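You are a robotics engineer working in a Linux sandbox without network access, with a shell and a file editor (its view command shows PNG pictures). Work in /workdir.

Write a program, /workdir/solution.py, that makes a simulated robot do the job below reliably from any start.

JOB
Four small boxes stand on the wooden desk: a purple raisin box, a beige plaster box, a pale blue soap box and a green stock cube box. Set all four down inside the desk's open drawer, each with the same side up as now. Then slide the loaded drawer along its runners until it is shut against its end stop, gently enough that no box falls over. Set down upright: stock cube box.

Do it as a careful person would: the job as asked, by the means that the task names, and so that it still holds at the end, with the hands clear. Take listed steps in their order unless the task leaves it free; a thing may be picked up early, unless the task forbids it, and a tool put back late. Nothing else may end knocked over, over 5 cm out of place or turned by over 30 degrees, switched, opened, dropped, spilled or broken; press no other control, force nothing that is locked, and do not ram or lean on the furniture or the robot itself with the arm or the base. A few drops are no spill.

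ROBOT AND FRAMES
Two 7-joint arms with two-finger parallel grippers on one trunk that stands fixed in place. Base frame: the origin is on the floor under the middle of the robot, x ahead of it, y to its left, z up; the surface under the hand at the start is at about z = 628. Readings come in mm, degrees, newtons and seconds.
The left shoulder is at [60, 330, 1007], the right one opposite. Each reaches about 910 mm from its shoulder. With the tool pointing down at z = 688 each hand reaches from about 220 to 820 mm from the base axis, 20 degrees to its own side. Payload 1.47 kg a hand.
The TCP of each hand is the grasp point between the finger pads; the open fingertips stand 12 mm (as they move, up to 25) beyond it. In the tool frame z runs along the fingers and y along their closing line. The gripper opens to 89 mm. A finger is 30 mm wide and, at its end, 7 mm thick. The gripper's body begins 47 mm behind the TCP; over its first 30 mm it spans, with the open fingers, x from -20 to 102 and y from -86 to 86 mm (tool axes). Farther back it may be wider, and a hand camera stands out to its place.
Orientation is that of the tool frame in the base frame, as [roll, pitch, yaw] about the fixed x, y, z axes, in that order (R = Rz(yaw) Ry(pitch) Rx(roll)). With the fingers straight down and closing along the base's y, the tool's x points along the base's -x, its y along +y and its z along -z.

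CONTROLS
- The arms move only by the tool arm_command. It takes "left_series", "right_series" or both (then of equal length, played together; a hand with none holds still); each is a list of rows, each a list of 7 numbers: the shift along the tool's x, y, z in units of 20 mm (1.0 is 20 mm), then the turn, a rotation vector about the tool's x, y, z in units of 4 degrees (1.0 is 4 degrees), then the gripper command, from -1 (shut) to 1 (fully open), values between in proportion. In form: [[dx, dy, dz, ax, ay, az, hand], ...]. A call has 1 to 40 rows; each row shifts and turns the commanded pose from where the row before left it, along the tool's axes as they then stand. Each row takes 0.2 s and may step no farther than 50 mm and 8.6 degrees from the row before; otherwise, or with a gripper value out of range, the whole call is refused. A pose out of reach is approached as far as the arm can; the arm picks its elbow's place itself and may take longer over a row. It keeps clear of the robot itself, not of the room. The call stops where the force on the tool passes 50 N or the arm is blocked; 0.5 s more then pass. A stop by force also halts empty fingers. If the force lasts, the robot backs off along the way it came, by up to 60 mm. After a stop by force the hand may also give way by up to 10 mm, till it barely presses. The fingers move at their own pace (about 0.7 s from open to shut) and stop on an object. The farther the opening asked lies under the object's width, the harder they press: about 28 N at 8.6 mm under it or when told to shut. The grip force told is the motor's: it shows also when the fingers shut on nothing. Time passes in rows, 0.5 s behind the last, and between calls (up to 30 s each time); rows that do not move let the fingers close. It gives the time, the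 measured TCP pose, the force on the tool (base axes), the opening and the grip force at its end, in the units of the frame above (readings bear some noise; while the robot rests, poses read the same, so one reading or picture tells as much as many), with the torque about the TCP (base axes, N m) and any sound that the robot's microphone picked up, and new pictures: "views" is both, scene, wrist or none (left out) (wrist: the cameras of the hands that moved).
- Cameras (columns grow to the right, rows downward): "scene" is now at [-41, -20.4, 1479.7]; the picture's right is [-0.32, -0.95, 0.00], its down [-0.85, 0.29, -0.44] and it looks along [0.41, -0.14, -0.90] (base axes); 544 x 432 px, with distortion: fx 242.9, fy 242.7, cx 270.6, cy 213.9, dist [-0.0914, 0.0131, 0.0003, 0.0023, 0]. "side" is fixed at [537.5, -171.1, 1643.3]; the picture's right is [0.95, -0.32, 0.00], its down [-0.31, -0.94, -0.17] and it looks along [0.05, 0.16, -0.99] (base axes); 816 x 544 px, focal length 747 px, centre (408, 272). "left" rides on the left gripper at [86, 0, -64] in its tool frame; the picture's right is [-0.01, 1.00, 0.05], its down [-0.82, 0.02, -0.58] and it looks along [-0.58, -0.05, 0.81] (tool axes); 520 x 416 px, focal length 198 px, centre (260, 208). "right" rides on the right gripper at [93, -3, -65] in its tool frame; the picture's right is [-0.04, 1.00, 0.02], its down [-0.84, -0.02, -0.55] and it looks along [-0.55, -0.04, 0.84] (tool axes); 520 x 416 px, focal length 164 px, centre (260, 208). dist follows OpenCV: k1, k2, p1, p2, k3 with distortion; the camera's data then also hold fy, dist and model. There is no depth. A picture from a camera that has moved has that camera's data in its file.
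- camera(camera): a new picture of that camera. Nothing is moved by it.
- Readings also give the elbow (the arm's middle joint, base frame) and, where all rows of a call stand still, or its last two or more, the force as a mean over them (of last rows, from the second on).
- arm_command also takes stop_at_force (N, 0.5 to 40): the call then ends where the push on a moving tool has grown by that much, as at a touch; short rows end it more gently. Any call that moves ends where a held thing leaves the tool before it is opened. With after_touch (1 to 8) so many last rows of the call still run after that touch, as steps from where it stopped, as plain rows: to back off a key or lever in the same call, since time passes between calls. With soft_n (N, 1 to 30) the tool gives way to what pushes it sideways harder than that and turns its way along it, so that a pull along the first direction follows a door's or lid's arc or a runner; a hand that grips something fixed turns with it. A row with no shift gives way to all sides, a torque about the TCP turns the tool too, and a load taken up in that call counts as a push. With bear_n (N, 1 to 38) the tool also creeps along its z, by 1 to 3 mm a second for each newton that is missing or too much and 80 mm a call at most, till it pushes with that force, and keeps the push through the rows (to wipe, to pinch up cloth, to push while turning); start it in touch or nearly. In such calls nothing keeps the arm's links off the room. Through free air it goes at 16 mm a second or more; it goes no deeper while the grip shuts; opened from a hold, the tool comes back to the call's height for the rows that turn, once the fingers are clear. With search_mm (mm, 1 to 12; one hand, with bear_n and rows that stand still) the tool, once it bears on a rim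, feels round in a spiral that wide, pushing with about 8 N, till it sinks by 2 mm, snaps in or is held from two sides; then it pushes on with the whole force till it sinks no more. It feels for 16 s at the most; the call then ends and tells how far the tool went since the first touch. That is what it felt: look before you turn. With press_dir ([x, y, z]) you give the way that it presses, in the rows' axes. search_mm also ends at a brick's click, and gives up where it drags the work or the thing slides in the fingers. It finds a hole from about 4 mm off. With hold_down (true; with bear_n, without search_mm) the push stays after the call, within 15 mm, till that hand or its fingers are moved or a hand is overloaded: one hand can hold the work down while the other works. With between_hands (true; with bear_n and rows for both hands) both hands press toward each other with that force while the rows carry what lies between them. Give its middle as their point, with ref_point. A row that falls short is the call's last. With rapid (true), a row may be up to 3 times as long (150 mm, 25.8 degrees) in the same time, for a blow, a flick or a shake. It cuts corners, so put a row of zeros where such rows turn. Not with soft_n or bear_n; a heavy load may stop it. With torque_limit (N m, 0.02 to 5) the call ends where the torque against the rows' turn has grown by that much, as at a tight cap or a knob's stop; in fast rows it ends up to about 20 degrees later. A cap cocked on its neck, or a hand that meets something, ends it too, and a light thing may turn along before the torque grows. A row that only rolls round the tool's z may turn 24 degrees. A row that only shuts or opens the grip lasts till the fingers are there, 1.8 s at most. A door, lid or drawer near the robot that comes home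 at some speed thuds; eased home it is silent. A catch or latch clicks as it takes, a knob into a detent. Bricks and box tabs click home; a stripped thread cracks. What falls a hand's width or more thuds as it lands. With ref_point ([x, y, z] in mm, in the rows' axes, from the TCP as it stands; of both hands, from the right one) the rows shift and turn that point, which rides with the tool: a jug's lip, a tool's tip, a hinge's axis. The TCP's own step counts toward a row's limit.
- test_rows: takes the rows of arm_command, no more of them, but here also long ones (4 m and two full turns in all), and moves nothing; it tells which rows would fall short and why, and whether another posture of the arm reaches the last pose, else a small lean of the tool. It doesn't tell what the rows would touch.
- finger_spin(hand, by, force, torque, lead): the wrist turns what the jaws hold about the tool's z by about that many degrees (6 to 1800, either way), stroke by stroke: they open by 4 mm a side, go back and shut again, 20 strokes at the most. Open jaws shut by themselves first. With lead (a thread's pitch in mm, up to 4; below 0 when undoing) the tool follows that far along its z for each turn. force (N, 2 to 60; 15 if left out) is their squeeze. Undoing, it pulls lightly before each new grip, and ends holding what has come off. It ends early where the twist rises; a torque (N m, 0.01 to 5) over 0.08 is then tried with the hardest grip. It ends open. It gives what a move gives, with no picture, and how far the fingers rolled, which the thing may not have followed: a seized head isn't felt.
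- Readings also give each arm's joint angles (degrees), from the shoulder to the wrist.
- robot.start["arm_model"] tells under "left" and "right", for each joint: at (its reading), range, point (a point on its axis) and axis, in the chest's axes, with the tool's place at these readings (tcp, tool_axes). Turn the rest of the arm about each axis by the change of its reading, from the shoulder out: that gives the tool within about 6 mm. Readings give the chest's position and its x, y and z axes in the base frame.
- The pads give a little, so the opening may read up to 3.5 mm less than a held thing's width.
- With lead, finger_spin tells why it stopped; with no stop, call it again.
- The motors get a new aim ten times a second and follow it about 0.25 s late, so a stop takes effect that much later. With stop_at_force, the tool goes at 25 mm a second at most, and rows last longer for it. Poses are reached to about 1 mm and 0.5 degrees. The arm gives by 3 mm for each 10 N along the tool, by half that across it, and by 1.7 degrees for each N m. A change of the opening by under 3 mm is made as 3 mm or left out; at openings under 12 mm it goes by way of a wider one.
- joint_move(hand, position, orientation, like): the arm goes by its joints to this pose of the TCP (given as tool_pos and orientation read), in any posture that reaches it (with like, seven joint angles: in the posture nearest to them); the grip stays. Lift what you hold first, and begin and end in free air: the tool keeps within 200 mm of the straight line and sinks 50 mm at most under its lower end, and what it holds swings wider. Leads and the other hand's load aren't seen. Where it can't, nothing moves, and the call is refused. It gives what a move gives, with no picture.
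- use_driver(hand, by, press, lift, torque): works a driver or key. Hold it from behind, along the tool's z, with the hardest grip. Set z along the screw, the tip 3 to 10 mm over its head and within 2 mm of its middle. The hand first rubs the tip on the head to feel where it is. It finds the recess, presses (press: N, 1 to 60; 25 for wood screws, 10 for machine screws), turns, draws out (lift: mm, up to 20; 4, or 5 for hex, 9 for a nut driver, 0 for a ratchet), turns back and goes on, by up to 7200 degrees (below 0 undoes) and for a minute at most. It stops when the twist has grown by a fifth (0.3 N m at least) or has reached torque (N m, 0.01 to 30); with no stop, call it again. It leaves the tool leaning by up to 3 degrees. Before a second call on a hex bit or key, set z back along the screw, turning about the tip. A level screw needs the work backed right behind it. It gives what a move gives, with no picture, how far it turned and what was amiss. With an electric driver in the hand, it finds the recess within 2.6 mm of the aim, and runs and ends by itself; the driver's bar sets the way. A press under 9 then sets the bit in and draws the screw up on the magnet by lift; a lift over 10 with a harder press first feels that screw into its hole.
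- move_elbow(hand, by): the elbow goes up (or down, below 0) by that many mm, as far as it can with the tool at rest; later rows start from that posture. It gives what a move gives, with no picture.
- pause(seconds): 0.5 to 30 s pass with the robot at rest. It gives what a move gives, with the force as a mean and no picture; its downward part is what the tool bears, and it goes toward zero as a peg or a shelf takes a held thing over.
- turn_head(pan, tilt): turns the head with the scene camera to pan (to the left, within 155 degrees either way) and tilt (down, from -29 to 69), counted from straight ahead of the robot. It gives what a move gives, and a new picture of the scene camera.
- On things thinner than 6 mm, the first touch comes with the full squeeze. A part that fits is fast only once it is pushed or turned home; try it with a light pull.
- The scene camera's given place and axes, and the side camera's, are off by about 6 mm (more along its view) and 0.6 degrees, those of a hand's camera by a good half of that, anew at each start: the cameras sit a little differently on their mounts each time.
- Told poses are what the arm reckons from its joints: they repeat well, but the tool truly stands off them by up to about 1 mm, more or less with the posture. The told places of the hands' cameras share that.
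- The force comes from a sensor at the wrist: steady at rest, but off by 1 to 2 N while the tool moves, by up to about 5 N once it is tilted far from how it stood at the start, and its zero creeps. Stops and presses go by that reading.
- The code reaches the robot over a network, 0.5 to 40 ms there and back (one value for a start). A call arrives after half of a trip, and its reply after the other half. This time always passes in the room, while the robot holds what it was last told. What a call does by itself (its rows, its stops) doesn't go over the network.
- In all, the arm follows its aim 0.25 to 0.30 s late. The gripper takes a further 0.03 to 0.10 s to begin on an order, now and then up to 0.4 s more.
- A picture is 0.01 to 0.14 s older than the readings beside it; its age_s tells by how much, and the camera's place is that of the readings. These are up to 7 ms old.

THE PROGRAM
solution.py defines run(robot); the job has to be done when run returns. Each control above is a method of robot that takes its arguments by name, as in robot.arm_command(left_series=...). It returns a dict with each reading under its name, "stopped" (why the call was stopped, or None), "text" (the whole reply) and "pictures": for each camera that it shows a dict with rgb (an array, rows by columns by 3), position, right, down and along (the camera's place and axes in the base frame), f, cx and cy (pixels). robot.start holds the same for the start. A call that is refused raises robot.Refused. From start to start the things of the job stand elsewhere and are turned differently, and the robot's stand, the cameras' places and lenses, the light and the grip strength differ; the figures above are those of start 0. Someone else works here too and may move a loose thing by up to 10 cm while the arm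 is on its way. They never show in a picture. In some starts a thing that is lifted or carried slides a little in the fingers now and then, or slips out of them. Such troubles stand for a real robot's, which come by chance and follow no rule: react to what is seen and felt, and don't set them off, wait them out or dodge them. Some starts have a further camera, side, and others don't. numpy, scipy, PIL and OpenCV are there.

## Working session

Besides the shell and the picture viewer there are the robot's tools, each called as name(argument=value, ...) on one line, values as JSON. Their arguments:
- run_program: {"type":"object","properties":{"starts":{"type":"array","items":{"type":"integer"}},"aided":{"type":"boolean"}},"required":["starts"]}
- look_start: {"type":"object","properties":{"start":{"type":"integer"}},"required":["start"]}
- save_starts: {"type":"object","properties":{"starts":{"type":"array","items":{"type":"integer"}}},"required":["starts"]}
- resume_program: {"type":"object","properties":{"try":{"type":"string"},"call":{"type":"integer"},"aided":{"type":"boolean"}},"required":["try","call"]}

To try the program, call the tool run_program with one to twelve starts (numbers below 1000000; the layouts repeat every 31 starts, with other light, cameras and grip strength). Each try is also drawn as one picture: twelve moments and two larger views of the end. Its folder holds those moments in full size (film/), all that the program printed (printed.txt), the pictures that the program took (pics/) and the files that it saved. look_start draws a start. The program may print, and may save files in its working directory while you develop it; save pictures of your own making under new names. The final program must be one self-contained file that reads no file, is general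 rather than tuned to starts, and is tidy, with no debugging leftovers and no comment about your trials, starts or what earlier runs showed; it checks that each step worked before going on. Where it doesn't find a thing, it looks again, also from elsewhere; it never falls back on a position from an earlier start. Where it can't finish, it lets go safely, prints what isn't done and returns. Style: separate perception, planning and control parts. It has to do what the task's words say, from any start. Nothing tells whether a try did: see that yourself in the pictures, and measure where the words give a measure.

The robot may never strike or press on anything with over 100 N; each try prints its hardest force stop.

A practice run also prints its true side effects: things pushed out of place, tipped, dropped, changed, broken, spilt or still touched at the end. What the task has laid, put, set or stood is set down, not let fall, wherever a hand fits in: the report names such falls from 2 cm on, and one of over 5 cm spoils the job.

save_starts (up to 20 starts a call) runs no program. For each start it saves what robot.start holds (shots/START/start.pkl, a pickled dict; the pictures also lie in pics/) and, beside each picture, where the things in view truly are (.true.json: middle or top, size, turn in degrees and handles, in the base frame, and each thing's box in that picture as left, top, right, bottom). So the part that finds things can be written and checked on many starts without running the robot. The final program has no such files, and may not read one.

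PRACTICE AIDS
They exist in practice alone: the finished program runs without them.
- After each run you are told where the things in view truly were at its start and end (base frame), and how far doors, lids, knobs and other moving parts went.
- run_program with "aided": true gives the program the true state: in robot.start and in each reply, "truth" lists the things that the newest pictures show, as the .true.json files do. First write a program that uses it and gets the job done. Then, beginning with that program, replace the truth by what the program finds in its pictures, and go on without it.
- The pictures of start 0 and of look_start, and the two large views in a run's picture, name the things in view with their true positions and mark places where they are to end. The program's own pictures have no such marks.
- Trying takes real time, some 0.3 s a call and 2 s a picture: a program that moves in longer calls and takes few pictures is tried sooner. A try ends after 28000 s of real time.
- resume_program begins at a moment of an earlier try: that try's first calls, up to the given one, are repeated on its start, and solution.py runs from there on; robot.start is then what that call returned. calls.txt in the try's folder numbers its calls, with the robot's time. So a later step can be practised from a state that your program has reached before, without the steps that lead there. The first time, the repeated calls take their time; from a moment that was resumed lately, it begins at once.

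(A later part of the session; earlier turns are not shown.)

```bash
cd /workdir && ls && wc -l src/* *.py && cat src/a_geom.py src/b_models.py
```

```text
aided_job.py
dev.py
meas.py
meas2.py
mont.py
pics
reach.py
runs
shots
solution.py
src
start0
summ.py
t1.py
t2.py
t3.py
t4.py
tplan.py
truthlib.py
v
vox.pkl
   124 src/a_geom.py
   295 src/b_models.py
    62 src/c_percept.py
   499 src/d_plan.py
   102 src/e_control.py
   109 aided_job.py
     6 dev.py
    29 meas.py
    18 meas2.py
    15 mont.py
    16 reach.py
  1191 solution.py
    21 summ.py
    28 t1.py
    35 t2.py
    18 t3.py
    20 t4.py
    26 tplan.py
    19 truthlib.py
  2633 total
"""Put four small boxes into the desk's open drawer and slide the drawer shut.

The file has five parts: geometry and models, perception, planning, control, and the job.
Lengths are in mm and angles in radians, unless a name says otherwise.

The desk frame has its origin on the desk's top, at the front edge over the middle of the
drawer; its x runs toward the back of the desk, y to the left and z up.
"""
import itertools
from dataclasses import dataclass, field, replace

import cv2
import numpy as np
from scipy import ndimage
from scipy.sparse.csgraph import dijkstra
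from scipy.spatial.distance import cdist
from scipy.spatial.transform import Rotation

# ======================================================================================
# Geometry and models
# ======================================================================================

HANDS = ("left", "right")
DEG = np.pi / 180
X, Y, Z = np.eye(3)


def other(hand):
    return HANDS[1 - HANDS.index(hand)]


def shift(x=0.0, y=0.0, z=0.0):
    """A translation as a 4 x 4 pose; arrays give a stack of poses."""
    offset = np.stack(np.broadcast_arrays(x, y, z), -1)
    pose = np.tile(np.eye(4), offset.shape[:-1] + (1, 1))
    pose[..., :3, 3] = offset
    return pose


def turn(axis, angle):
    """A rotation about a unit axis as a 4 x 4 pose; an array gives a stack of poses."""
    k = np.zeros((4, 4))
    k[:3, :3] = [[0, -axis[2], axis[1]], [axis[2], 0, -axis[0]], [-axis[1], axis[0], 0]]
    angle = np.asarray(angle, float)[..., None, None]
    return np.eye(4) + np.sin(angle) * k + (1 - np.cos(angle)) * (k @ k)


def make_pose(position, rotation):
    pose = np.eye(4)
    pose[:3, :3], pose[:3, 3] = rotation, position
    return pose


def level_pose(x, y, z, yaw):
    return shift(x, y, z) @ turn(Z, yaw)


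def inverse(pose):
    return np.linalg.inv(pose)


def apply(pose, points):
    """Points (n, 3) carried by one pose or by a stack of poses."""
    return points @ np.swapaxes(pose[..., :3, :3], -1, -2) + pose[..., None, :3, 3]


def norm(vectors):
    return np.sqrt(np.einsum("...i,...i->...", vectors, vectors))


def rotation_vector(matrix):
    return Rotation.from_matrix(matrix).as_rotvec()


def between(start, end, steps):
    """Poses evenly along the straight way from start (left out) to end."""
    share = np.arange(1, steps + 1)[:, None] / steps
    poses = shift(*(start[:3, 3] + share * (end[:3, 3] - start[:3, 3])).T)
    swing = rotation_vector(start[:3, :3].T @ end[:3, :3])
    poses[:, :3, :3] = start[:3, :3] @ Rotation.from_rotvec(share * swing).as_matrix()
    return poses


def grid(*axes):
    """Every combination of the given values, as one flat array for each axis."""
    return [a.ravel() for a in np.meshgrid(*axes, indexing="ij")]


CORNERS = np.array(list(itertools.product((-1.0, 1.0), repeat=3)))


@dataclass
class Block:
    """A cuboid, by the pose of its middle and its half sizes."""
    pose: np.ndarray
    half: np.ndarray

    @staticmethod
    def spanning(frame, xs, ys, zs):
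        ends = np.array([xs, ys, zs], float)
        return Block(frame @ shift(*ends.mean(1)), np.abs(ends[:, 1] - ends[:, 0]) / 2)

    def local(self, points):
        return (points - self.pose[:3, 3]) @ self.pose[:3, :3]

    def at(self, shares):
        """Points given in shares (-1 to 1) of the half sizes."""
        return apply(self.pose, shares * self.half)

    def grown(self, by):
        return Block(self.pose, self.half + by)

    def distance(self, points):
        over = np.abs(self.local(points)) - self.half
        deepest = np.maximum(np.maximum(over[..., 0], over[..., 1]), over[..., 2])
        return norm(np.maximum(over, 0)) + np.minimum(deepest, 0)

    def hides(self, eye, points):
        """Which of the points the block hides from the eye."""
        start = self.local(eye)
        ray = self.local(points) - start + 1e-9
        one, two = (-self.half - start) / ray, (self.half - start) / ray
        enter, leave = np.minimum(one, two).max(-1), np.maximum(one, two).min(-1)
        return (enter < leave) & (enter < 1) & (leave > 0)


# ---- The things of the job ----

BOX_SIZES = {"raisin box": (60, 42, 22), "plaster box": (100, 65, 25),
             "soap box": (88, 56, 30), "stock cube box": (70, 30, 50)}


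@dataclass
class Box(Block):
    """A box at rest, its z axis vertical. `up` is the side that has to end on top."""
    name: str = ""
    up: np.ndarray = field(default_factory=Z.copy)

    @property
    def right_way_up(self):
        return self.up[2] > 0.5


def outline_balls(half):
    """Points over the surface of a cuboid, as balls without a radius."""
    shares = np.array(grid(*[np.linspace(-1, 1, int(h // 12) + 2) for h in half])).T
    shares = shares[(np.abs(shares) == 1).sum(1) >= 2]
    return np.c_[shares * half, np.zeros(len(shares))]


@dataclass
class Desk:
    """The desk and its drawer. The measures are first guesses, which the pictures refine."""
    frame: np.ndarray
    opening: float
    left_end: float = 283.0
    slab: float = 27.0
    front_half: float = 217.0
    front_top: float = -33.0
    floor: float = -108.0

    DEPTH = 700.0
    RECESS = 22.0       # of the shut drawer's face behind the desk's edge
    FRONT_THICK = 18.0
    FRONT_HIGH = 88.0
    WALL = 12.0

    @property
    def face(self):
        return self.RECESS - self.opening

    @property
    def inside(self):
        """The x and y ranges of the drawer's floor that lie open to above."""
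        half = self.front_half - 2 * self.WALL
        return (self.face + self.FRONT_THICK + self.WALL, 0.0), (-half, half)

    def block(self, xs, ys, zs):
        return Block.spanning(self.frame, xs, ys, zs)

    def to_base(self, points):
        return np.asarray(points, float) @ self.frame[:3, :3].T + self.frame[:3, 3]

    def local(self, points):
        return (points - self.frame[:3, 3]) @ self.frame[:3, :3]

    def top(self):
        return self.block((0, self.DEPTH), (-900, self.left_end), (-self.slab, 0))

    def front(self):
        return self.block((self.face, self.face + self.FRONT_THICK),
                          (-self.front_half, self.front_half),
                          (self.front_top - self.FRONT_HIGH, self.front_top))

    def walls(self):
        (near, _), (_, half) = self.inside
        heights = (self.floor - 8, self.front_top - 10)
        sides = [self.block((near - self.WALL, 60), (s * half, s * (half + self.WALL)), heights)
                 for s in (-1, 1)]
        return sides + [self.block((near - self.WALL, near), (-half, half), heights)]

    def knob(self):
        middle = self.front_top - self.FRONT_HIGH / 2
        return self.block((self.face - 33, self.face), (-14, 14), (middle - 14, middle + 14))

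    def supports(self):
        """The desk's top and the drawer's floor."""
        (near, _), ys = self.inside
        return [self.top(), self.block((near, 60), ys, (self.floor - 15, self.floor))]

    def fittings(self):
        """The drawer's front and walls, and the frame under the top."""
        apron = self.block((self.RECESS, self.DEPTH), (-900, self.left_end), (-700, -self.slab))
        return [self.front(), self.knob(), *self.walls(), apron]

    def keep_out(self):
        """Room that the job does not need, and where other furniture stands."""
        return [self.block((-500, 60), (-1500, -390), (-700, 290)),     # the seat at the desk
                self.block((50, 700), (-1500, -180), (0, 220)),         # the far end of the top
                self.block((510, 700), (-1500, 60), (0, 500)),          # the back of the top
                self.block((680, 900), (-1500, 2000), (-700, 1500)),    # the wall
                self.block((130, 700), (830, 2000), (-700, 1500))]      # the doorway

    def holds(self, box):
        """Whether the box stands on the drawer's floor."""
        x, y, z = self.local(box.pose[:3, 3])
        (near, _), (_, half) = self.inside
        return x > near and abs(y) < half and abs(z - box.half[2] - self.floor) < 12


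@dataclass
class Clutter:
    """Tall things on the desk: a map of the distance from their footprints."""
    frame: np.ndarray   # of the map's first cell
    cell: float
    spacing: np.ndarray

    HEIGHT = 205.0

    def distance(self, points):
        local = (points - self.frame[:3, 3]) @ self.frame[:3, :3]
        index = np.moveaxis(local[..., :2], -1, 0) / self.cell
        last = np.reshape(self.spacing.shape, (2,) + (1,) * (index.ndim - 1)) - 1
        on_map = np.clip(index, 0, last)
        aside = ndimage.map_coordinates(self.spacing, on_map, order=1)
        off_map = np.hypot(*(index - on_map)) * self.cell
        aside = np.where(off_map > 0, np.hypot(np.maximum(aside, 0), off_map), aside)
        above = np.maximum(local[..., 2] - self.HEIGHT, -local[..., 2])
        return np.where(above > 0, np.hypot(np.maximum(aside, 0), above), aside)


# ---- The robot ----

FULL_GAP = 88.8
DOWN = turn(Y, np.pi)


def knuckle_angle(gap):
    return np.arcsin((gap / 2 - 9) / 55)


def fingertip(gap):
    """How far the fingertips stand beyond the TCP; the linkage swings them out as it shuts."""
    return 55 * np.cos(knuckle_angle(gap)) - 30


def pad_balls(gap):
    """The finger pads as rows of x, y, z and radius in the tool frame."""
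    x, y, back = grid((-12.8, -4.3, 4.3, 12.8), (-1, 1), (3.2, 12, 22, 34))
    return np.c_[x, y * (gap / 2 + 3.2), fingertip(gap) - back, np.full(x.size, 3.2)]


def linkage_balls(gap):
    """What carries the pads."""
    tip, side, swing = fingertip(gap), gap / 2, knuckle_angle(gap) + 22 * DEG
    half = [(x, side + 8.5, tip - back, 4) for x in (-5, 5) for back in (14, 24, 34)]
    half += [(x, side + 11, tip - 46, 7) for x in (-9, 0, 9)]
    half += [(0, side + 18.5, tip - 53.5, 9), (0, side + 26, tip - 61, 9)]
    half += [(0, 35 + r * np.sin(swing), r * np.cos(swing) - 91, 11) for r in (30, 49)]
    return np.array(half + [(x, -y, z, r) for x, y, z, r in half])


def housing_balls(lens):
    """The gripper's body and what is mounted on it, given the camera's pose on the tool."""
    balls = [(x, y, -57, 13) for x in (-13, 13) for y in (-39, -13, 13, 39)]
    balls += [(x, y, -80, 21) for x in (-9, 9) for y in (-32, 0, 32)]
    balls += [(x, y, -106, 26) for x in (-8, 8) for y in (-26, 0, 26)]
    balls += [(x, y, -132, 31) for x in (-7, 7) for y in (-18, 18)]
    balls += [(-46, y, z, 14) for y in (-7, 7) for z in (-91, -111)]
    balls += [(0, 0, -163, 41), (0, -44, -165, 14)]
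    camera = lens[:3, 3] - 15 * lens[:3, 2]
    balls += [(*(camera + s * ([35, 0, -124] - camera)), 10) for s in (0.4, 0.6, 0.8)]
    return np.array(balls + [(*camera, 25)])


def carried(pose, balls):
    """Centres and radii of balls that ride on a pose or on a stack of poses."""
    return apply(pose, balls[:, :3]), balls[:, 3]


class Arm:
    """Kinematics and shape of one arm. The methods take stacks of postures or poses."""

    # Link number, centre (from the shoulder, with all joints at zero) and radius.
    SHAPE = [(1, 0, 0, 0, 68), (1, 0, 0, 80, 58), (1, 0, 0, 150, 56), (2, 0, 0, 220, 56),
             (2, 52, -22, 293, 56), (2, 52, 22, 293, 56), (3, -22, 0, 345, 56),
             (3, -25, 0, 410, 56), (4, -25, 0, 470, 58), (4, -25, 0, 530, 58),
             (4, -25, 0, 585, 60), (4, -25, -22, 636, 50), (4, -25, 22, 636, 50),
             (5, -101, 0, 628, 47), (5, -101, 0, 672, 45), (5, -70, 0, 660, 45)]
    LEVER = 300.0   # the shift that weighs as much as a turn of one radian

    def __init__(self, model, chest, lens):
        self.rest = np.radians(model["at"])
        low, high = np.radians(model["range"]).T
        self.low, self.high = low + 8 * DEG, high - 8 * DEG
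        self.low[[3, 5]] = 34 * DEG, -45 * DEG      # neither stretched out nor folded up
        self.high[[3, 5]] = 165 * DEG, 150 * DEG
        self.points = apply(chest, np.array(model["point"], float))
        axes = np.array(model["axis"], float) @ chest[:3, :3].T
        self.axes = axes / norm(axes)[:, None]
        tool_axes = Rotation.from_matrix(np.array(model["tool_axes"]).T).as_matrix()
        self.rest_tool = chest @ make_pose(model["tcp"], tool_axes)
        self.shoulder = self.points[0]
        self.sense = np.sign(self.axes[0, 2])
        self.lens = lens
        self.housing = housing_balls(lens)
        zero = self.links(np.zeros(7))
        self.shape = [(link, apply(inverse(zero[link]), (self.shoulder + centre)[None]))
                      for link, *centre, _ in self.SHAPE]
        self.radii = np.array([ball[-1] for ball in self.SHAPE], float)

    def links(self, q):
        """The motion of each link away from the rest posture."""
        frames, frame = [], np.eye(4)
        for i, (point, axis) in enumerate(zip(self.points, self.axes)):
            step = turn(axis, q[..., i] - self.rest[i])
            step[..., :3, 3] = point - step[..., :3, :3] @ point
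            frame = frame @ step
            frames.append(frame)
        return frames

    def tool(self, q):
        return self.links(q)[-1] @ self.rest_tool

    def hand_balls(self, gap):
        return np.vstack([pad_balls(gap), linkage_balls(gap), self.housing])

    def link_balls(self, q):
        frames = self.links(q)
        return np.concatenate([apply(frames[i], at) for i, at in self.shape], -2), self.radii

    def coarse_balls(self, q):
        """The whole arm in one posture, for the other arm to keep away from."""
        hand = np.array([(0, 0, -130, 65), (0, -40, -40, 62), (0, 40, -40, 62), (85, 0, -82, 40)])
        return np.vstack([np.column_stack(self.link_balls(q)),
                          np.column_stack(carried(self.tool(q), hand))])

    def _correction(self, q, goals, free):
        """One damped least-squares step toward the goals, and the distance left."""
        frames = np.stack(self.links(q), 1)
        tool = frames[:, -1] @ self.rest_tool
        axes = np.einsum("njab,jb->nja", frames[..., :3, :3], self.axes)
        points = np.einsum("njab,jb->nja", frames[..., :3, :3], self.points) + frames[..., :3, 3]
        sweep = np.cross(axes, tool[:, None, :3, 3] - points) / self.LEVER
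        columns = np.concatenate([sweep, axes], -1) * free[..., None]
        error = np.c_[(goals[:, :3, 3] - tool[:, :3, 3]) / self.LEVER,
                      rotation_vector(goals[:, :3, :3] @ tool[:, :3, :3].transpose(0, 2, 1))]
        square = columns.transpose(0, 2, 1) @ columns + 3e-4 * np.eye(6)
        step = (columns @ np.linalg.solve(square, error[..., None]))[..., 0]
        step *= np.minimum(1, 0.45 / (np.abs(step).max(1, keepdims=True) + 1e-9))
        return step, norm(error) * self.LEVER

    def solve(self, goals, seeds=None, slack=0.0, rounds=16):
        """Postures for the goals, from the seeds or else with the elbow up, and which reach."""
        q = self.elbow_up(goals) if seeds is None else np.broadcast_to(seeds, (len(goals), 7))
        q, free = q.copy(), np.ones((len(goals), 7))
        low, high = self.low - slack, self.high + slack
        busy = np.arange(len(goals))
        for _ in range(rounds):
            step, left = self._correction(q[busy], goals[busy], free[busy])
            busy, step = busy[left > 0.2], step[left > 0.2]
            if not len(busy):
                break
            wanted = q[busy] + step
            q[busy] = np.clip(wanted, low, high)
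            free[busy] = np.where(q[busy] == wanted, 1.0, 0.02)
        return q, ~np.isin(np.arange(len(goals)), busy)

    def follow(self, q, ways):
        """The postures along straight moves, given as (step, move, 4, 4), and which get through."""
        postures, through = [], np.ones(len(q), bool)
        for goals in ways:
            q, reached = self.solve(goals, q, slack=4 * DEG, rounds=6)
            through &= reached & (np.minimum(q - self.low, self.high - q).min(1) > -3.9 * DEG)
            postures.append(q)
        return np.array(postures), through

    def elbow_up(self, goals):
        """Rough postures for the goals, with the arm in a vertical plane."""
        wrist = goals[:, :3, 3] - 247 * goals[:, :3, 2] - self.shoulder
        bearing = np.arctan2(wrist[:, 1], wrist[:, 0])
        outward = goals[:, 0, 2] * np.cos(bearing) + goals[:, 1, 2] * np.sin(bearing)
        q = np.tile(np.radians([0.0, 15, 0, 105, 0, 60, 0]), (len(goals), 1))
        q[:, 0] = self.sense * bearing
        q[:, 5] -= np.arctan2(outward, -goals[:, 2, 2])
        rest = self.tool(q)[:, :3, :3].transpose(0, 2, 1) @ goals[:, :3, :3]
        roll = np.arctan2(rest[:, 1, 0] - rest[:, 0, 1], rest[:, 0, 0] + rest[:, 1, 1])
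        q[:, 6] = self.sense * roll
        return np.clip(q, self.low, self.high)

    def strain(self, q):
        """A cost for postures that are near a limit, stretched, or have the elbow swung out."""
        frames = self.links(q)
        elbow = apply(frames[2], self.points[3:4])[..., 0, :] - self.shoulder
        wrist = apply(frames[3], self.points[4:5])[..., 0, :] - self.shoulder
        across = np.cross(elbow, wrist)
        swung = np.abs(across[..., 2]) / norm(across)
        room = np.minimum(q - self.low, self.high - q)
        return (np.maximum(1 - room / (15 * DEG), 0) ** 2).sum(-1) * 1.5 + 4 * swung ** 2
```

```bash
cd /workdir && cat src/c_percept.py src/d_plan.py
```

```text
# ======================================================================================
# Perception
# ======================================================================================

def camera_pose(picture):
    axes = np.c_[picture["right"], picture["down"], picture["along"]]
    return make_pose(picture["position"], Rotation.from_matrix(axes).as_matrix())


class View:
    """One picture, with its camera and with the robot's own parts masked out."""

    STRIDE = 4

    def __init__(self, camera, picture, robot_balls, tool=None, gap=None):
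        self.camera, self.tool, self.gap = camera, tool, gap
        self.told = self.pose = camera_pose(picture)
        self.focal = np.array([picture["f"], picture.get("fy", picture["f"])])
        self.centre = np.array([picture["cx"], picture["cy"]]) - 0.5
        self.distortion = np.array(picture.get("dist", np.zeros(5)), float)
        self.rgb = np.asarray(picture["rgb"], np.float32)
        self.size = np.array(self.rgb.shape[1::-1])
        self.unmasked = self._unmasked(robot_balls)

    @property
    def eye(self):
        return self.pose[:3, 3]

    def _unmasked(self, balls):
        columns, rows = (np.arange(0, n, self.STRIDE) + self.STRIDE / 2 for n in self.size)
        flat = (np.stack(np.meshgrid(columns, rows), -1) - self.centre) / self.focal
        rays = cv2.undistortPoints(flat.reshape(-1, 1, 2), np.eye(3), self.distortion)[:, 0]
        rays = np.c_[rays, np.ones(len(rays))]
        centres, radii = apply(inverse(self.pose), balls[:, :3]), balls[:, 3] + 3
        edge = np.sqrt(np.maximum(norm(centres) ** 2 - radii ** 2, 0))
        hit = (rays / norm(rays)[:, None]) @ centres[edge > 0].T > edge[edge > 0]
        return ~hit.any(1).reshape(flat.shape[:2])

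    def project(self, points, pose=None):
        """Pixel places of points; those behind or far beside the camera land off the picture."""
        pose = self.pose if pose is None else pose
        local = (points - pose[:3, 3]) @ pose[:3, :3]
        flat = local[..., :2] / np.maximum(local[..., 2:], 1e-3)
        if self.distortion.any():
            k1, k2, p1, p2, k3 = self.distortion
            x, y = np.moveaxis(np.clip(flat, -2, 2), -1, 0)
            r = x * x + y * y
            bend = np.stack([2 * p1 * x * y + p2 * (r + 2 * x * x),
                             2 * p2 * x * y + p1 * (r + 2 * y * y)], -1)
            scale = 1 + r * (k1 + r * (k2 + r * k3))
            flat = np.where(r[..., None] < 4, flat * scale[..., None] + bend, flat)
        return np.clip(flat, -50, 50) * self.focal + self.centre

    def open_at(self, pixels):
        inside = ((pixels > 2) & (pixels < self.size - 3)).all(-1)
        cells = (np.clip(pixels, 0, self.size - 1) / self.STRIDE).astype(int)
        return inside & self.unmasked[cells[..., 1], cells[..., 0]]

    def shows(self, points):
        return self.open_at(self.project(points))


# ======================================================================================
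# Planning
# ======================================================================================

FAR = 60.0          # clearances are not told apart beyond this
TRAVEL_ROOM = 14.0  # the clearance kept on the way from one place to the next
LINK_ROOM = 10.0    # what the arm's links keep on top of the hand's clearance


@dataclass
class Obstacles:
    blocks: list
    clutter: Clutter = None
    balls: np.ndarray = None

    def plus(self, blocks):
        return replace(self, blocks=self.blocks + list(blocks))

    def clearance(self, centres, radii):
        """The least distance from any obstacle, for each set of balls in a stack."""
        least = np.full(centres.shape[:-2], FAR)
        if not least.size:
            return least
        middles = centres.mean(-2)
        spans = (norm(centres - middles[..., None, :]) + radii).max(-1)
        for solid in self.blocks + ([self.clutter] if self.clutter else []):
            near = solid.distance(middles) - spans < least
            if near.any():
                gaps = (solid.distance(centres[near]) - radii).min(-1)
                least[near] = np.minimum(least[near], gaps)
        if self.balls is not None:
            near = self._from_balls(middles) - spans < least
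            if near.any():
                gaps = (self._from_balls(centres[near]) - radii).min(-1)
                least[near] = np.minimum(least[near], gaps)
        return least

    def _from_balls(self, points):
        gaps = cdist(points.reshape(-1, 3), self.balls[:, :3]) - self.balls[:, 3]
        return gaps.min(1).reshape(points.shape[:-1])


@dataclass
class Reach:
    """A pose that the tool sinks to from straight above, and the posture it comes from."""
    tool: np.ndarray
    above: np.ndarray
    standoff: np.ndarray
    posture: np.ndarray     # at the standoff
    cost: float


@dataclass
class Grasp:
    hand: str
    box: Box
    reach: Reach
    hold: np.ndarray        # the pose of the gripped box in the tool frame
    width: float
    gap: float              # the opening on the way down
    room: float


@dataclass
class Place:
    box: Box
    reach: Reach


@dataclass
class Stroke:
    """A push of the shut fingers on the drawer's face."""
    hand: str
    touch: np.ndarray       # the tool at the face, in the desk frame, with the drawer shut
    until: float            # the opening at which the stroke ends
    posture: np.ndarray     # a little before the face
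    cost: float

    LEAD = 25.0

    def tool(self, desk, opening):
        return desk.frame @ shift(-opening) @ self.touch


def squeeze_cost(room, ample):
    return 13 * np.maximum(1 - room / ample, 0) ** 2


def release_gap(width):
    return min(width + 12, FULL_GAP)


def side_grips(box, quarter):
    """Ways to pinch one pair of a box's sides: tool poses, holds and costs.

    The tool tilts about its closing line. A little lean or skew, which the box follows as the
    fingers shut, adds reach where nothing else does.
    """
    length, width, height = 2 * box.half[[quarter % 2, 1 - quarter % 2, 2]]
    deep = max(4.0, height - 32)
    tilt, lean, skew, along, lowest = grid(
        np.radians([0, 7, 14, 21, 28, 36, 45, 54, -7, -14, -21, -28, -36, -45, -54]),
        np.radians([0, -8, 8]), np.radians([0, -11, 11]),
        np.linspace(-1, 1, 7) * max(length / 2 - 13, 3), (deep, max(deep + 4, height - 12)))
    x, y, back = grid(np.linspace(-16, 16, 9), (-1, 1), np.linspace(0, 38, 11))
    pads = np.c_[x, y * width / 2, fingertip(width - 2) - back]

    def seated(rotations):
        points = apply(rotations, pads)
        rise = lowest - points[..., 2].min(1)
        touching = points[..., 2] + rise[:, None] < height
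        middles = apply(rotations, pads * (1, 0, 1))
        centre = (middles * touching[..., None]).sum(1) / touching.sum(1)[:, None]
        place = shift(along - centre[:, 0], -centre[:, 1], rise - height / 2)
        return turn(Z, quarter * np.pi / 2) @ place @ rotations

    square = turn(Y, tilt) @ DOWN
    tools = box.pose @ seated(turn(Z, skew) @ turn(X, lean) @ square)
    cost = ((tilt / (30 * DEG)) ** 2 + (along / 25) ** 2 + 4.0 * (lean != 0) + 4.0 * (skew != 0)
            + 2.5 * (lowest > deep) + 0.8 * (width > length) + 1.0 * (height > 1.3 * length))
    spread = 32 * np.abs(np.tan(skew)) + height * np.abs(np.tan(lean))
    return tools, inverse(seated(square)), cost, width, width + spread


def righting(box, hold):
    """The turn that brings a held box's wanted side up or a quarter nearer, or None.

    The fingers can only roll the box about their closing line.
    """
    if box.right_way_up:
        return np.eye(4)
    closing, pointing = hold[1, :3], hold[2, :3]
    if abs(closing @ box.up) > 0.5:
        return None
    rolls = [np.round(turn(np.round(closing), s * np.pi / 2)) for s in (-1, 1)]
    roll = min(rolls, key=lambda r: r[2, :3] @ pointing)
    helps = roll[2, :3] @ box.up > box.up[2] + 0.5
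    return roll if helps and roll[2, :3] @ pointing < -0.55 else None


class Planner:
    """Chooses postures, paths, grasps, places and pushes for what a Scene knows."""

    def __init__(self, arms, scene):
        self.arms, self.scene = arms, scene
        self.idle = {}      # the posture of each arm while the other one works
        self.random = np.random.default_rng(0)
        trunk = shift(*(arms["left"].shoulder + arms["right"].shoulder) / 2)
        self.trunk = [Block.spanning(trunk, (-200, 118), (-460, 460), (-320, -262)),
                      Block.spanning(trunk, (-150, 30), (-90, 90), (-1000, -300)),
                      Block.spanning(trunk, (-200, -70), (-60, 60), (-300, 560))]
        self.mounts = [Block.spanning(shift(*arm.shoulder), (-70, 70), (-70, 70), (-270, 70))
                       for arm in arms.values()]

    # ---- Clearance ----

    def obstacles(self, hand, boxes):
        """All that is in a hand's way, but for the surfaces that the boxes stand on."""
        desk, clutter = self.scene.desk, self.scene.clutter
        blocks = self.trunk + desk.fittings() + desk.keep_out() + list(boxes)
        if clutter is None:
            blocks += [desk.block((0, 700), (-900, 30), (0, 230)),
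                       desk.block((-380, 700), (-300, 350), (-200, 110))]
        balls = self.arms[other(hand)].coarse_balls(self.idle[other(hand)]) + (0, 0, 0, 15)
        return Obstacles(blocks, clutter, balls)

    def everything(self, hand, without=None):
        boxes = [box for name, box in self.scene.boxes.items() if name != without]
        return self.obstacles(hand, boxes).plus(self.scene.desk.supports())

    def link_room(self, hand, q, obstacles):
        return obstacles.clearance(*self.arms[hand].link_balls(q)) - LINK_ROOM

    def room(self, hand, q, balls, obstacles):
        tools = self.arms[hand].tool(q)
        return np.minimum(obstacles.plus(self.mounts).clearance(*carried(tools, balls)),
                          self.link_room(hand, q, obstacles))

    # ---- Paths ----

    def path(self, hand, start, goal, balls, obstacles):
        """Postures that lead from start to goal by straight moves of the joints, or None."""
        for scatter in (0, 60, 200):
            nodes = np.vstack([start, goal, self._waypoints(hand, start, goal, scatter)])
            room = self.room(hand, nodes, balls, obstacles)
            keep = (room > TRAVEL_ROOM) | (np.arange(len(nodes)) < 2)
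            route = self._search(hand, nodes[keep], room[keep], balls, obstacles)
            if route is not None:
                return route
        return None

    def _waypoints(self, hand, start, goal, scatter):
        arm = self.arms[hand]
        ends = np.array([start, goal, np.r_[start[:6], goal[6]], np.r_[goal[:6], start[6]],
                         (start + goal) / 2])
        which, rise = grid(range(len(ends)), (0, 35, 80, 140, 220))
        raised, reached = arm.solve(shift(z=rise) @ arm.tool(ends)[which], ends[which])
        raised = raised[reached & ((rise > 0) | (which > 1))]
        around = np.vstack([ends, raised])
        around = around[self.random.integers(len(around), size=scatter)]
        around += self.random.normal(size=around.shape) * np.radians([25, 18, 12, 18, 15, 20, 40])
        return np.vstack([raised, np.clip(around, arm.low, arm.high)])

    def _search(self, hand, nodes, room, balls, obstacles):
        """The shortest way from node 0 to node 1; a leg is checked only when a way needs it."""
        levers = np.array([600, 600, 400, 450, 280, 280, 120])
        lengths = cdist(nodes * levers, nodes * levers)
        costs, checked = lengths + 60, set()
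        for _ in range(250):
            total, before = dijkstra(costs, indices=1, return_predecessors=True)
            if not np.isfinite(total[0]):
                return None
            route = [0]
            while route[-1] != 1:
                route.append(before[route[-1]])
            for a, b in zip(route, route[1:]):
                if (a, b) in checked:
                    continue
                leg = np.linspace(nodes[a], nodes[b], int(lengths[a, b] / 12) + 3)
                gone = np.linspace(0, lengths[a, b], len(leg))
                needed = np.minimum(room[a] + 0.05 * gone, room[b] + 0.05 * gone[::-1]) - 1.5
                needed = np.minimum(needed, TRAVEL_ROOM)
                if (self.room(hand, leg, balls, obstacles) < needed).any():
                    costs[a, b] = costs[b, a] = 0
                    break
                checked.add((a, b))
            else:
                return [q for a, b in zip(route, route[1:])
                        for q in self._split(hand, nodes[a], nodes[b])]
        return None

    def _split(self, hand, a, b):
        """Cuts a leg until the tool stays near the straight line on each piece."""
        way = self.arms[hand].tool(np.linspace(a, b, 9))[:, :3, 3]
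        if norm(way - np.linspace(way[0], way[-1], 9)).max() < 35:
            return [b]
        return self._split(hand, a, (a + b) / 2) + self._split(hand, (a + b) / 2, b)

    def rest_postures(self, hand, now):
        """Folded postures out of the other arm's way, the best first."""
        arm = self.arms[hand]
        outward = np.sign(arm.shoulder[1])
        q = np.tile(np.radians([0.0, -42, 0, 135, 0, 87, 0]), (6, 1))
        q[:, 0] = arm.sense * outward * np.radians([35, 20, 5, -10, -25, -40])
        q[:, 6] = np.clip(now[6], -90 * DEG, 90 * DEG)
        return q[self.room(hand, q, arm.hand_balls(FULL_GAP), self.everything(hand)) > 35]

    # ---- Looking ----

    def viewpoints(self, hand, now, view, eye, targets):
        """Postures that show the targets to a hand's camera from near the eye, the best first.

        `view` is any picture of that camera with the fingers open.
        """
        arm = self.arms[hand]
        inward = (arm.shoulder - eye) * (1, 1, 0)
        back, spin, pitch = grid(np.arange(0, 281, 40.0), np.arange(0, 360, 20) * DEG,
                                 np.radians([8, 20, 32]))
        eyes = eye + back[:, None] * inward / norm(inward)
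        along = targets.mean(0) - eyes
        along /= norm(along)[:, None]
        right = np.cross(np.c_[np.cos(spin), np.sin(spin), 0 * spin], along)
        right /= norm(right)[:, None]
        cameras = shift(*eyes.T)
        cameras[:, :3, :3] = np.stack([right, np.cross(along, right), along], -1)
        cameras = cameras @ turn(X, -pitch)
        shown = view.shows(apply(view.pose @ inverse(cameras), targets)).mean(1)
        tools = cameras @ inverse(arm.lens)
        q, reached = arm.solve(tools)
        cost = (12 * (1 - shown) + back / 50 + 2 * (1 + tools[:, 2, 2]) + arm.strain(q)
                + 0.25 * np.abs(q - now).max(1))
        q, cost = q[reached], cost[reached]
        clear = self.room(hand, q, arm.hand_balls(FULL_GAP), self.everything(hand)) > 22
        return q[clear][np.argsort(cost[clear])]

    # ---- Picking and placing ----

    def reaches(self, hand, tools, rise, costs, balls, obstacles):
        """A Reach for each tool pose that the arm can sink to by `rise`, under its index."""
        arm = self.arms[hand]
        solid = obstacles.plus(self.scene.desk.supports())
        q, reached = arm.solve(tools)
        index = np.flatnonzero(reached)
        index = index[self.link_room(hand, q[index], solid) > 0]
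        if not len(index):
            return {}
        q, tools = q[index], tools[index]
        above = shift(z=rise) @ tools
        standoff = self._standoffs(above, balls, solid)
        ways = [shift(z=rise * share) @ tools for share in (0.33, 0.67)] + [above, standoff]
        postures, through = arm.follow(q, ways)
        through &= self.room(hand, postures[-1], balls, solid) > 5
        strain = np.maximum(arm.strain(q), arm.strain(postures[-1]))
        return {i: Reach(tools[k], above[k], standoff[k], postures[-1, k], costs[i] + strain[k])
                for k, i in enumerate(index) if through[k]}

    @staticmethod
    def _standoffs(poses, balls, obstacles):
        """The poses, each moved a little aside if it is too near something to travel from."""
        tight = obstacles.clearance(*carried(poses, balls)) < TRAVEL_ROOM
        bearing = np.arange(8) * np.pi / 4
        aside = shift(20 * np.cos(bearing), 20 * np.sin(bearing), 5) @ poses[tight][:, None]
        best = obstacles.clearance(*carried(aside, balls)).argmax(1)
        poses = poses.copy()
        poses[tight] = aside[np.arange(len(best)), best]
        return poses

    def grasps(self, hand, box, neighbours):
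        """The ways in which a hand can pick up a box, the best first."""
        arm, desk = self.arms[hand], self.scene.desk
        obstacles = self.obstacles(hand, neighbours)
        floors = Obstacles(desk.supports())
        rise = 2 * box.half[2] + 40
        if desk.holds(box):
            obstacles, rise = obstacles.plus([desk.top()]), max(rise, 95)
        found = []
        for quarter in range(4):
            tools, holds, cost, width, span = side_grips(box, quarter)
            wrists = tools[:, :3, 3] - 247 * tools[:, :3, 2]
            usable = (span < FULL_GAP - 9) & (norm(wrists - arm.shoulder) < 725)
            if not box.right_way_up:
                usable &= [righting(box, hold) is not None for hold in holds]
            usable[usable] = floors.clearance(*carried(tools[usable], arm.housing)) > 6
            order = np.flatnonzero(usable)[np.argsort(cost[usable], kind="stable")]
            for part in np.split(order, range(180, len(order), 180)):
                if not len(part) or (found and cost[part[0]] > found[0].reach.cost + 1):
                    break
                gaps, room = self._openings(arm, tools[part], width, span[part], obstacles)
                part, gaps, room = part[room > 1], gaps[room > 1], room[room > 1]
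                if not len(part):
                    continue
                reaches = self.reaches(hand, tools[part], rise, cost[part] + squeeze_cost(room, 9),
                                       arm.hand_balls(FULL_GAP), obstacles.plus([box]))
                found += [Grasp(hand, box, reach, holds[part[k]], width, gaps[k], room[k])
                          for k, reach in reaches.items()]
                found.sort(key=lambda grasp: grasp.reach.cost)
        return found

    @staticmethod
    def _openings(arm, tools, width, span, obstacles):
        """For each tool pose, the opening with most room on both sides of the fingers."""
        gaps = np.unique(np.minimum(width + np.array([5, 8, 12, 17, 24, 32]), FULL_GAP))
        outside = [obstacles.clearance(*carried(tools, np.vstack([pad_balls(g), linkage_balls(g)])))
                   for g in gaps]
        room = np.minimum(outside, (gaps[:, None] - span) / 2)
        housing = obstacles.clearance(*carried(tools, arm.housing)) - 2
        return gaps[room.argmax(0)], np.minimum(room.max(0), housing)

    def places(self, grasp, stored, count=700):
        """Places on the drawer's floor for a gripped box, beside the stored ones."""
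        arm, desk, box = self.arms[grasp.hand], self.scene.desk, grasp.box
        roll = righting(box, grasp.hold)
        roll = np.eye(4) if roll is None else roll
        half, up = np.abs(roll[:3, :3]) @ box.half, roll[:3, :3] @ box.up
        yaw = self.random.integers(24, size=count) * 15 * DEG
        yaw[::2] = self.random.integers(4, size=len(yaw[::2])) * 90 * DEG
        extent = np.abs(turn(Z, yaw)[:, :2, :3]) @ half + 9
        low, high = np.array(desk.inside).T
        spare = high - low - 2 * extent
        spot = low + extent + self.random.random((count, 2)) * spare
        poses = desk.frame @ level_pose(*spot.T, desk.floor + half[2], yaw)
        tools = poses @ roll @ inverse(grasp.hold)
        hand = arm.hand_balls(release_gap(grasp.width))
        balls = np.vstack([hand, self.load_balls(grasp)])
        obstacles = self.obstacles(grasp.hand, stored).plus([desk.top()])
        room = obstacles.clearance(*carried(tools, balls))
        gripping = arm.hand_balls(grasp.width - 2)
        off_floor = Obstacles(desk.supports()[1:]).clearance(*carried(tools, gripping))
        good = np.flatnonzero((spare.min(1) > 0) & (room > 4) & (off_floor > 0.5))
        if not len(good):
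            return []
        cost = squeeze_cost(room, 18) / 2 + 0.3 * np.abs(np.sin(2 * yaw))
        reaches = self.reaches(grasp.hand, tools[good], 95, cost[good], balls, obstacles)
        for reach in reaches.values():
            reach.cost += 0.25 * np.abs(reach.posture - grasp.reach.posture).max()
        return [Place(Box(poses[good[k]], half, box.name, up), reach)
                for k, reach in reaches.items()]

    @staticmethod
    def load_balls(grasp):
        return np.column_stack(carried(grasp.hold, outline_balls(grasp.box.half)))

    def pick_order(self, waiting, stored, hands, last_hand):
        """Grasps for as many of the waiting boxes as can be had, with their possible places.

        The easiest box goes first, which makes room for the fingers at its neighbours.
        """
        waiting, order, options = list(waiting), [], {}
        while waiting:
            for box in waiting:
                if box.name not in options:
                    near = [b for b in waiting + stored if b is not box]
                    options[box.name] = [g for hand in hands for g in self.grasps(hand, box, near)]
            ranked = sorted((g for box in waiting for g in options[box.name]),
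                            key=lambda g: g.reach.cost + 1.0 * (g.hand != last_hand))
            choice = self._first_with_places(ranked, stored)
            if choice is None:
                break
            order.append(choice)
            taken, last_hand = choice[0].box, choice[0].hand
            waiting = [box for box in waiting if box is not taken]
            options = {box.name: options[box.name] for box in waiting
                       if taken.distance(box.pose[:3, 3]) > 170}
        return order

    def _first_with_places(self, grasps, stored):
        """The first grasp that leaves a good choice of places, else the one that leaves most."""
        tried, best = [], None
        for grasp in grasps:
            if any(g.box is grasp.box and g.hand == grasp.hand
                   and np.abs(g.hold[:3, :3] - grasp.hold[:3, :3]).max() < 0.1
                   and norm(g.hold[:3, 3] - grasp.hold[:3, 3]) < 15 for g in tried):
                continue
            tried.append(grasp)
            places = self.places(grasp, stored)
            if places and (best is None or len(places) > 2 * len(best[1])):
                best = grasp, places
            if len(places) >= 30 or len(tried) >= (8 if best else 30):
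                break
        return best

    def arrange(self, order):
        """Places for the first box of an order, best for the boxes that follow first."""
        beam = [(0.0, [])]
        for grasp, places in order:
            hand = self.arms[grasp.hand].hand_balls(release_gap(grasp.width))
            centres, radii = carried(np.array([place.reach.tool for place in places]),
                                     np.vstack([hand, self.load_balls(grasp)]))
            low = centres[0, :, 2] - radii < self.scene.desk.frame[2, 3]
            own, rooms, grown = np.array([place.reach.cost for place in places]), {}, []
            for total, chosen in beam:
                room = np.full(len(places), FAR)
                for place in chosen:
                    if id(place) not in rooms:
                        rooms[id(place)] = Obstacles([place.box]).clearance(centres[:, low], radii[low])
                    room = np.minimum(room, rooms[id(place)])
                cost = total + own + squeeze_cost(room, 18) / 2
                free = [i for i in np.argsort(cost) if room[i] > 5]
                grown += [(cost[i], chosen + [places[i]])
                          for i in self._spread(places, free, 5 if chosen else 24)]
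            if not grown:
                break
            beam = sorted(grown, key=lambda entry: entry[0])[:120]
        firsts = {id(chosen[0]): chosen[0] for _, chosen in beam if chosen}
        return list(firsts.values())

    @staticmethod
    def _spread(places, ranked, count):
        """The first few of the ranked places that lie well apart."""
        spots = np.array([place.box.pose[:3, 3] for place in places])
        ranked, picked = np.array(ranked, int), []
        while len(ranked) and len(picked) < count:
            picked.append(ranked[0])
            ranked = ranked[norm(spots[ranked] - spots[ranked[0]]) > 35]
        return picked

    # ---- Pushing the drawer ----

    def strokes(self, hand, now, until):
        """Ways to push the drawer from where it stands to an opening, the best first."""
        arm, desk = self.arms[hand], self.scene.desk
        tilt, bearing, spin, across, depth = grid(
            np.radians([12, 28, 42, 52]), np.radians([-50, -25, 0, 25, 50]),
            np.arange(0, 360, 30) * DEG, (-170, -110, -55, 55, 110, 170), (35, 62))
        touch = turn(Z, bearing) @ turn(Y, -tilt) @ turn(Z, spin) @ DOWN
        pads, radii = carried(touch, pad_balls(0))
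        foremost = pads[np.arange(len(pads)), pads[..., 0].argmax(1)]
        target = np.c_[np.full(len(pads), desk.RECESS - radii[0]), across, desk.front_top - depth]
        touch = shift(*(target - foremost).T) @ touch

        ended = replace(desk, opening=until)
        behind_pads = np.vstack([linkage_balls(0), arm.housing])
        balls = arm.hand_balls(0)
        at_end = desk.frame @ shift(-until) @ touch
        start = desk.frame @ shift(-desk.opening - Stroke.LEAD) @ touch
        obstacles = self.everything(hand)
        room = np.minimum.reduce([
            Obstacles([ended.top(), ended.knob()]).clearance(*carried(at_end, balls)),
            Obstacles([ended.front()]).clearance(*carried(at_end, behind_pads)) + 8,
            obstacles.plus(self.mounts).clearance(*carried(start, balls))])
        good = np.flatnonzero(room > 10)
        if not len(good):
            return []
        q, reached = arm.solve(start[good])
        good, q = good[reached], q[reached]
        if not len(good):
            return []
        ways = [desk.frame @ shift(-opening) @ touch[good]
                for opening in np.linspace(desk.opening, until - 20, 9)]
        postures, through = arm.follow(q, ways)
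        postures = np.concatenate([q[None], postures])
        through &= self.link_room(hand, postures, obstacles).min(0) > 10
        cost = (arm.strain(postures).max(0) + squeeze_cost(room[good], 20) / 2
                + np.abs(across[good]) / 100 + np.abs(bearing[good]) + np.abs(np.sin(spin[good]))
                + 0.2 * np.abs(q - now).max(1))
        return [Stroke(hand, touch[good[k]], until, q[k], cost[k])
                for k in np.argsort(cost) if through[k]]
```

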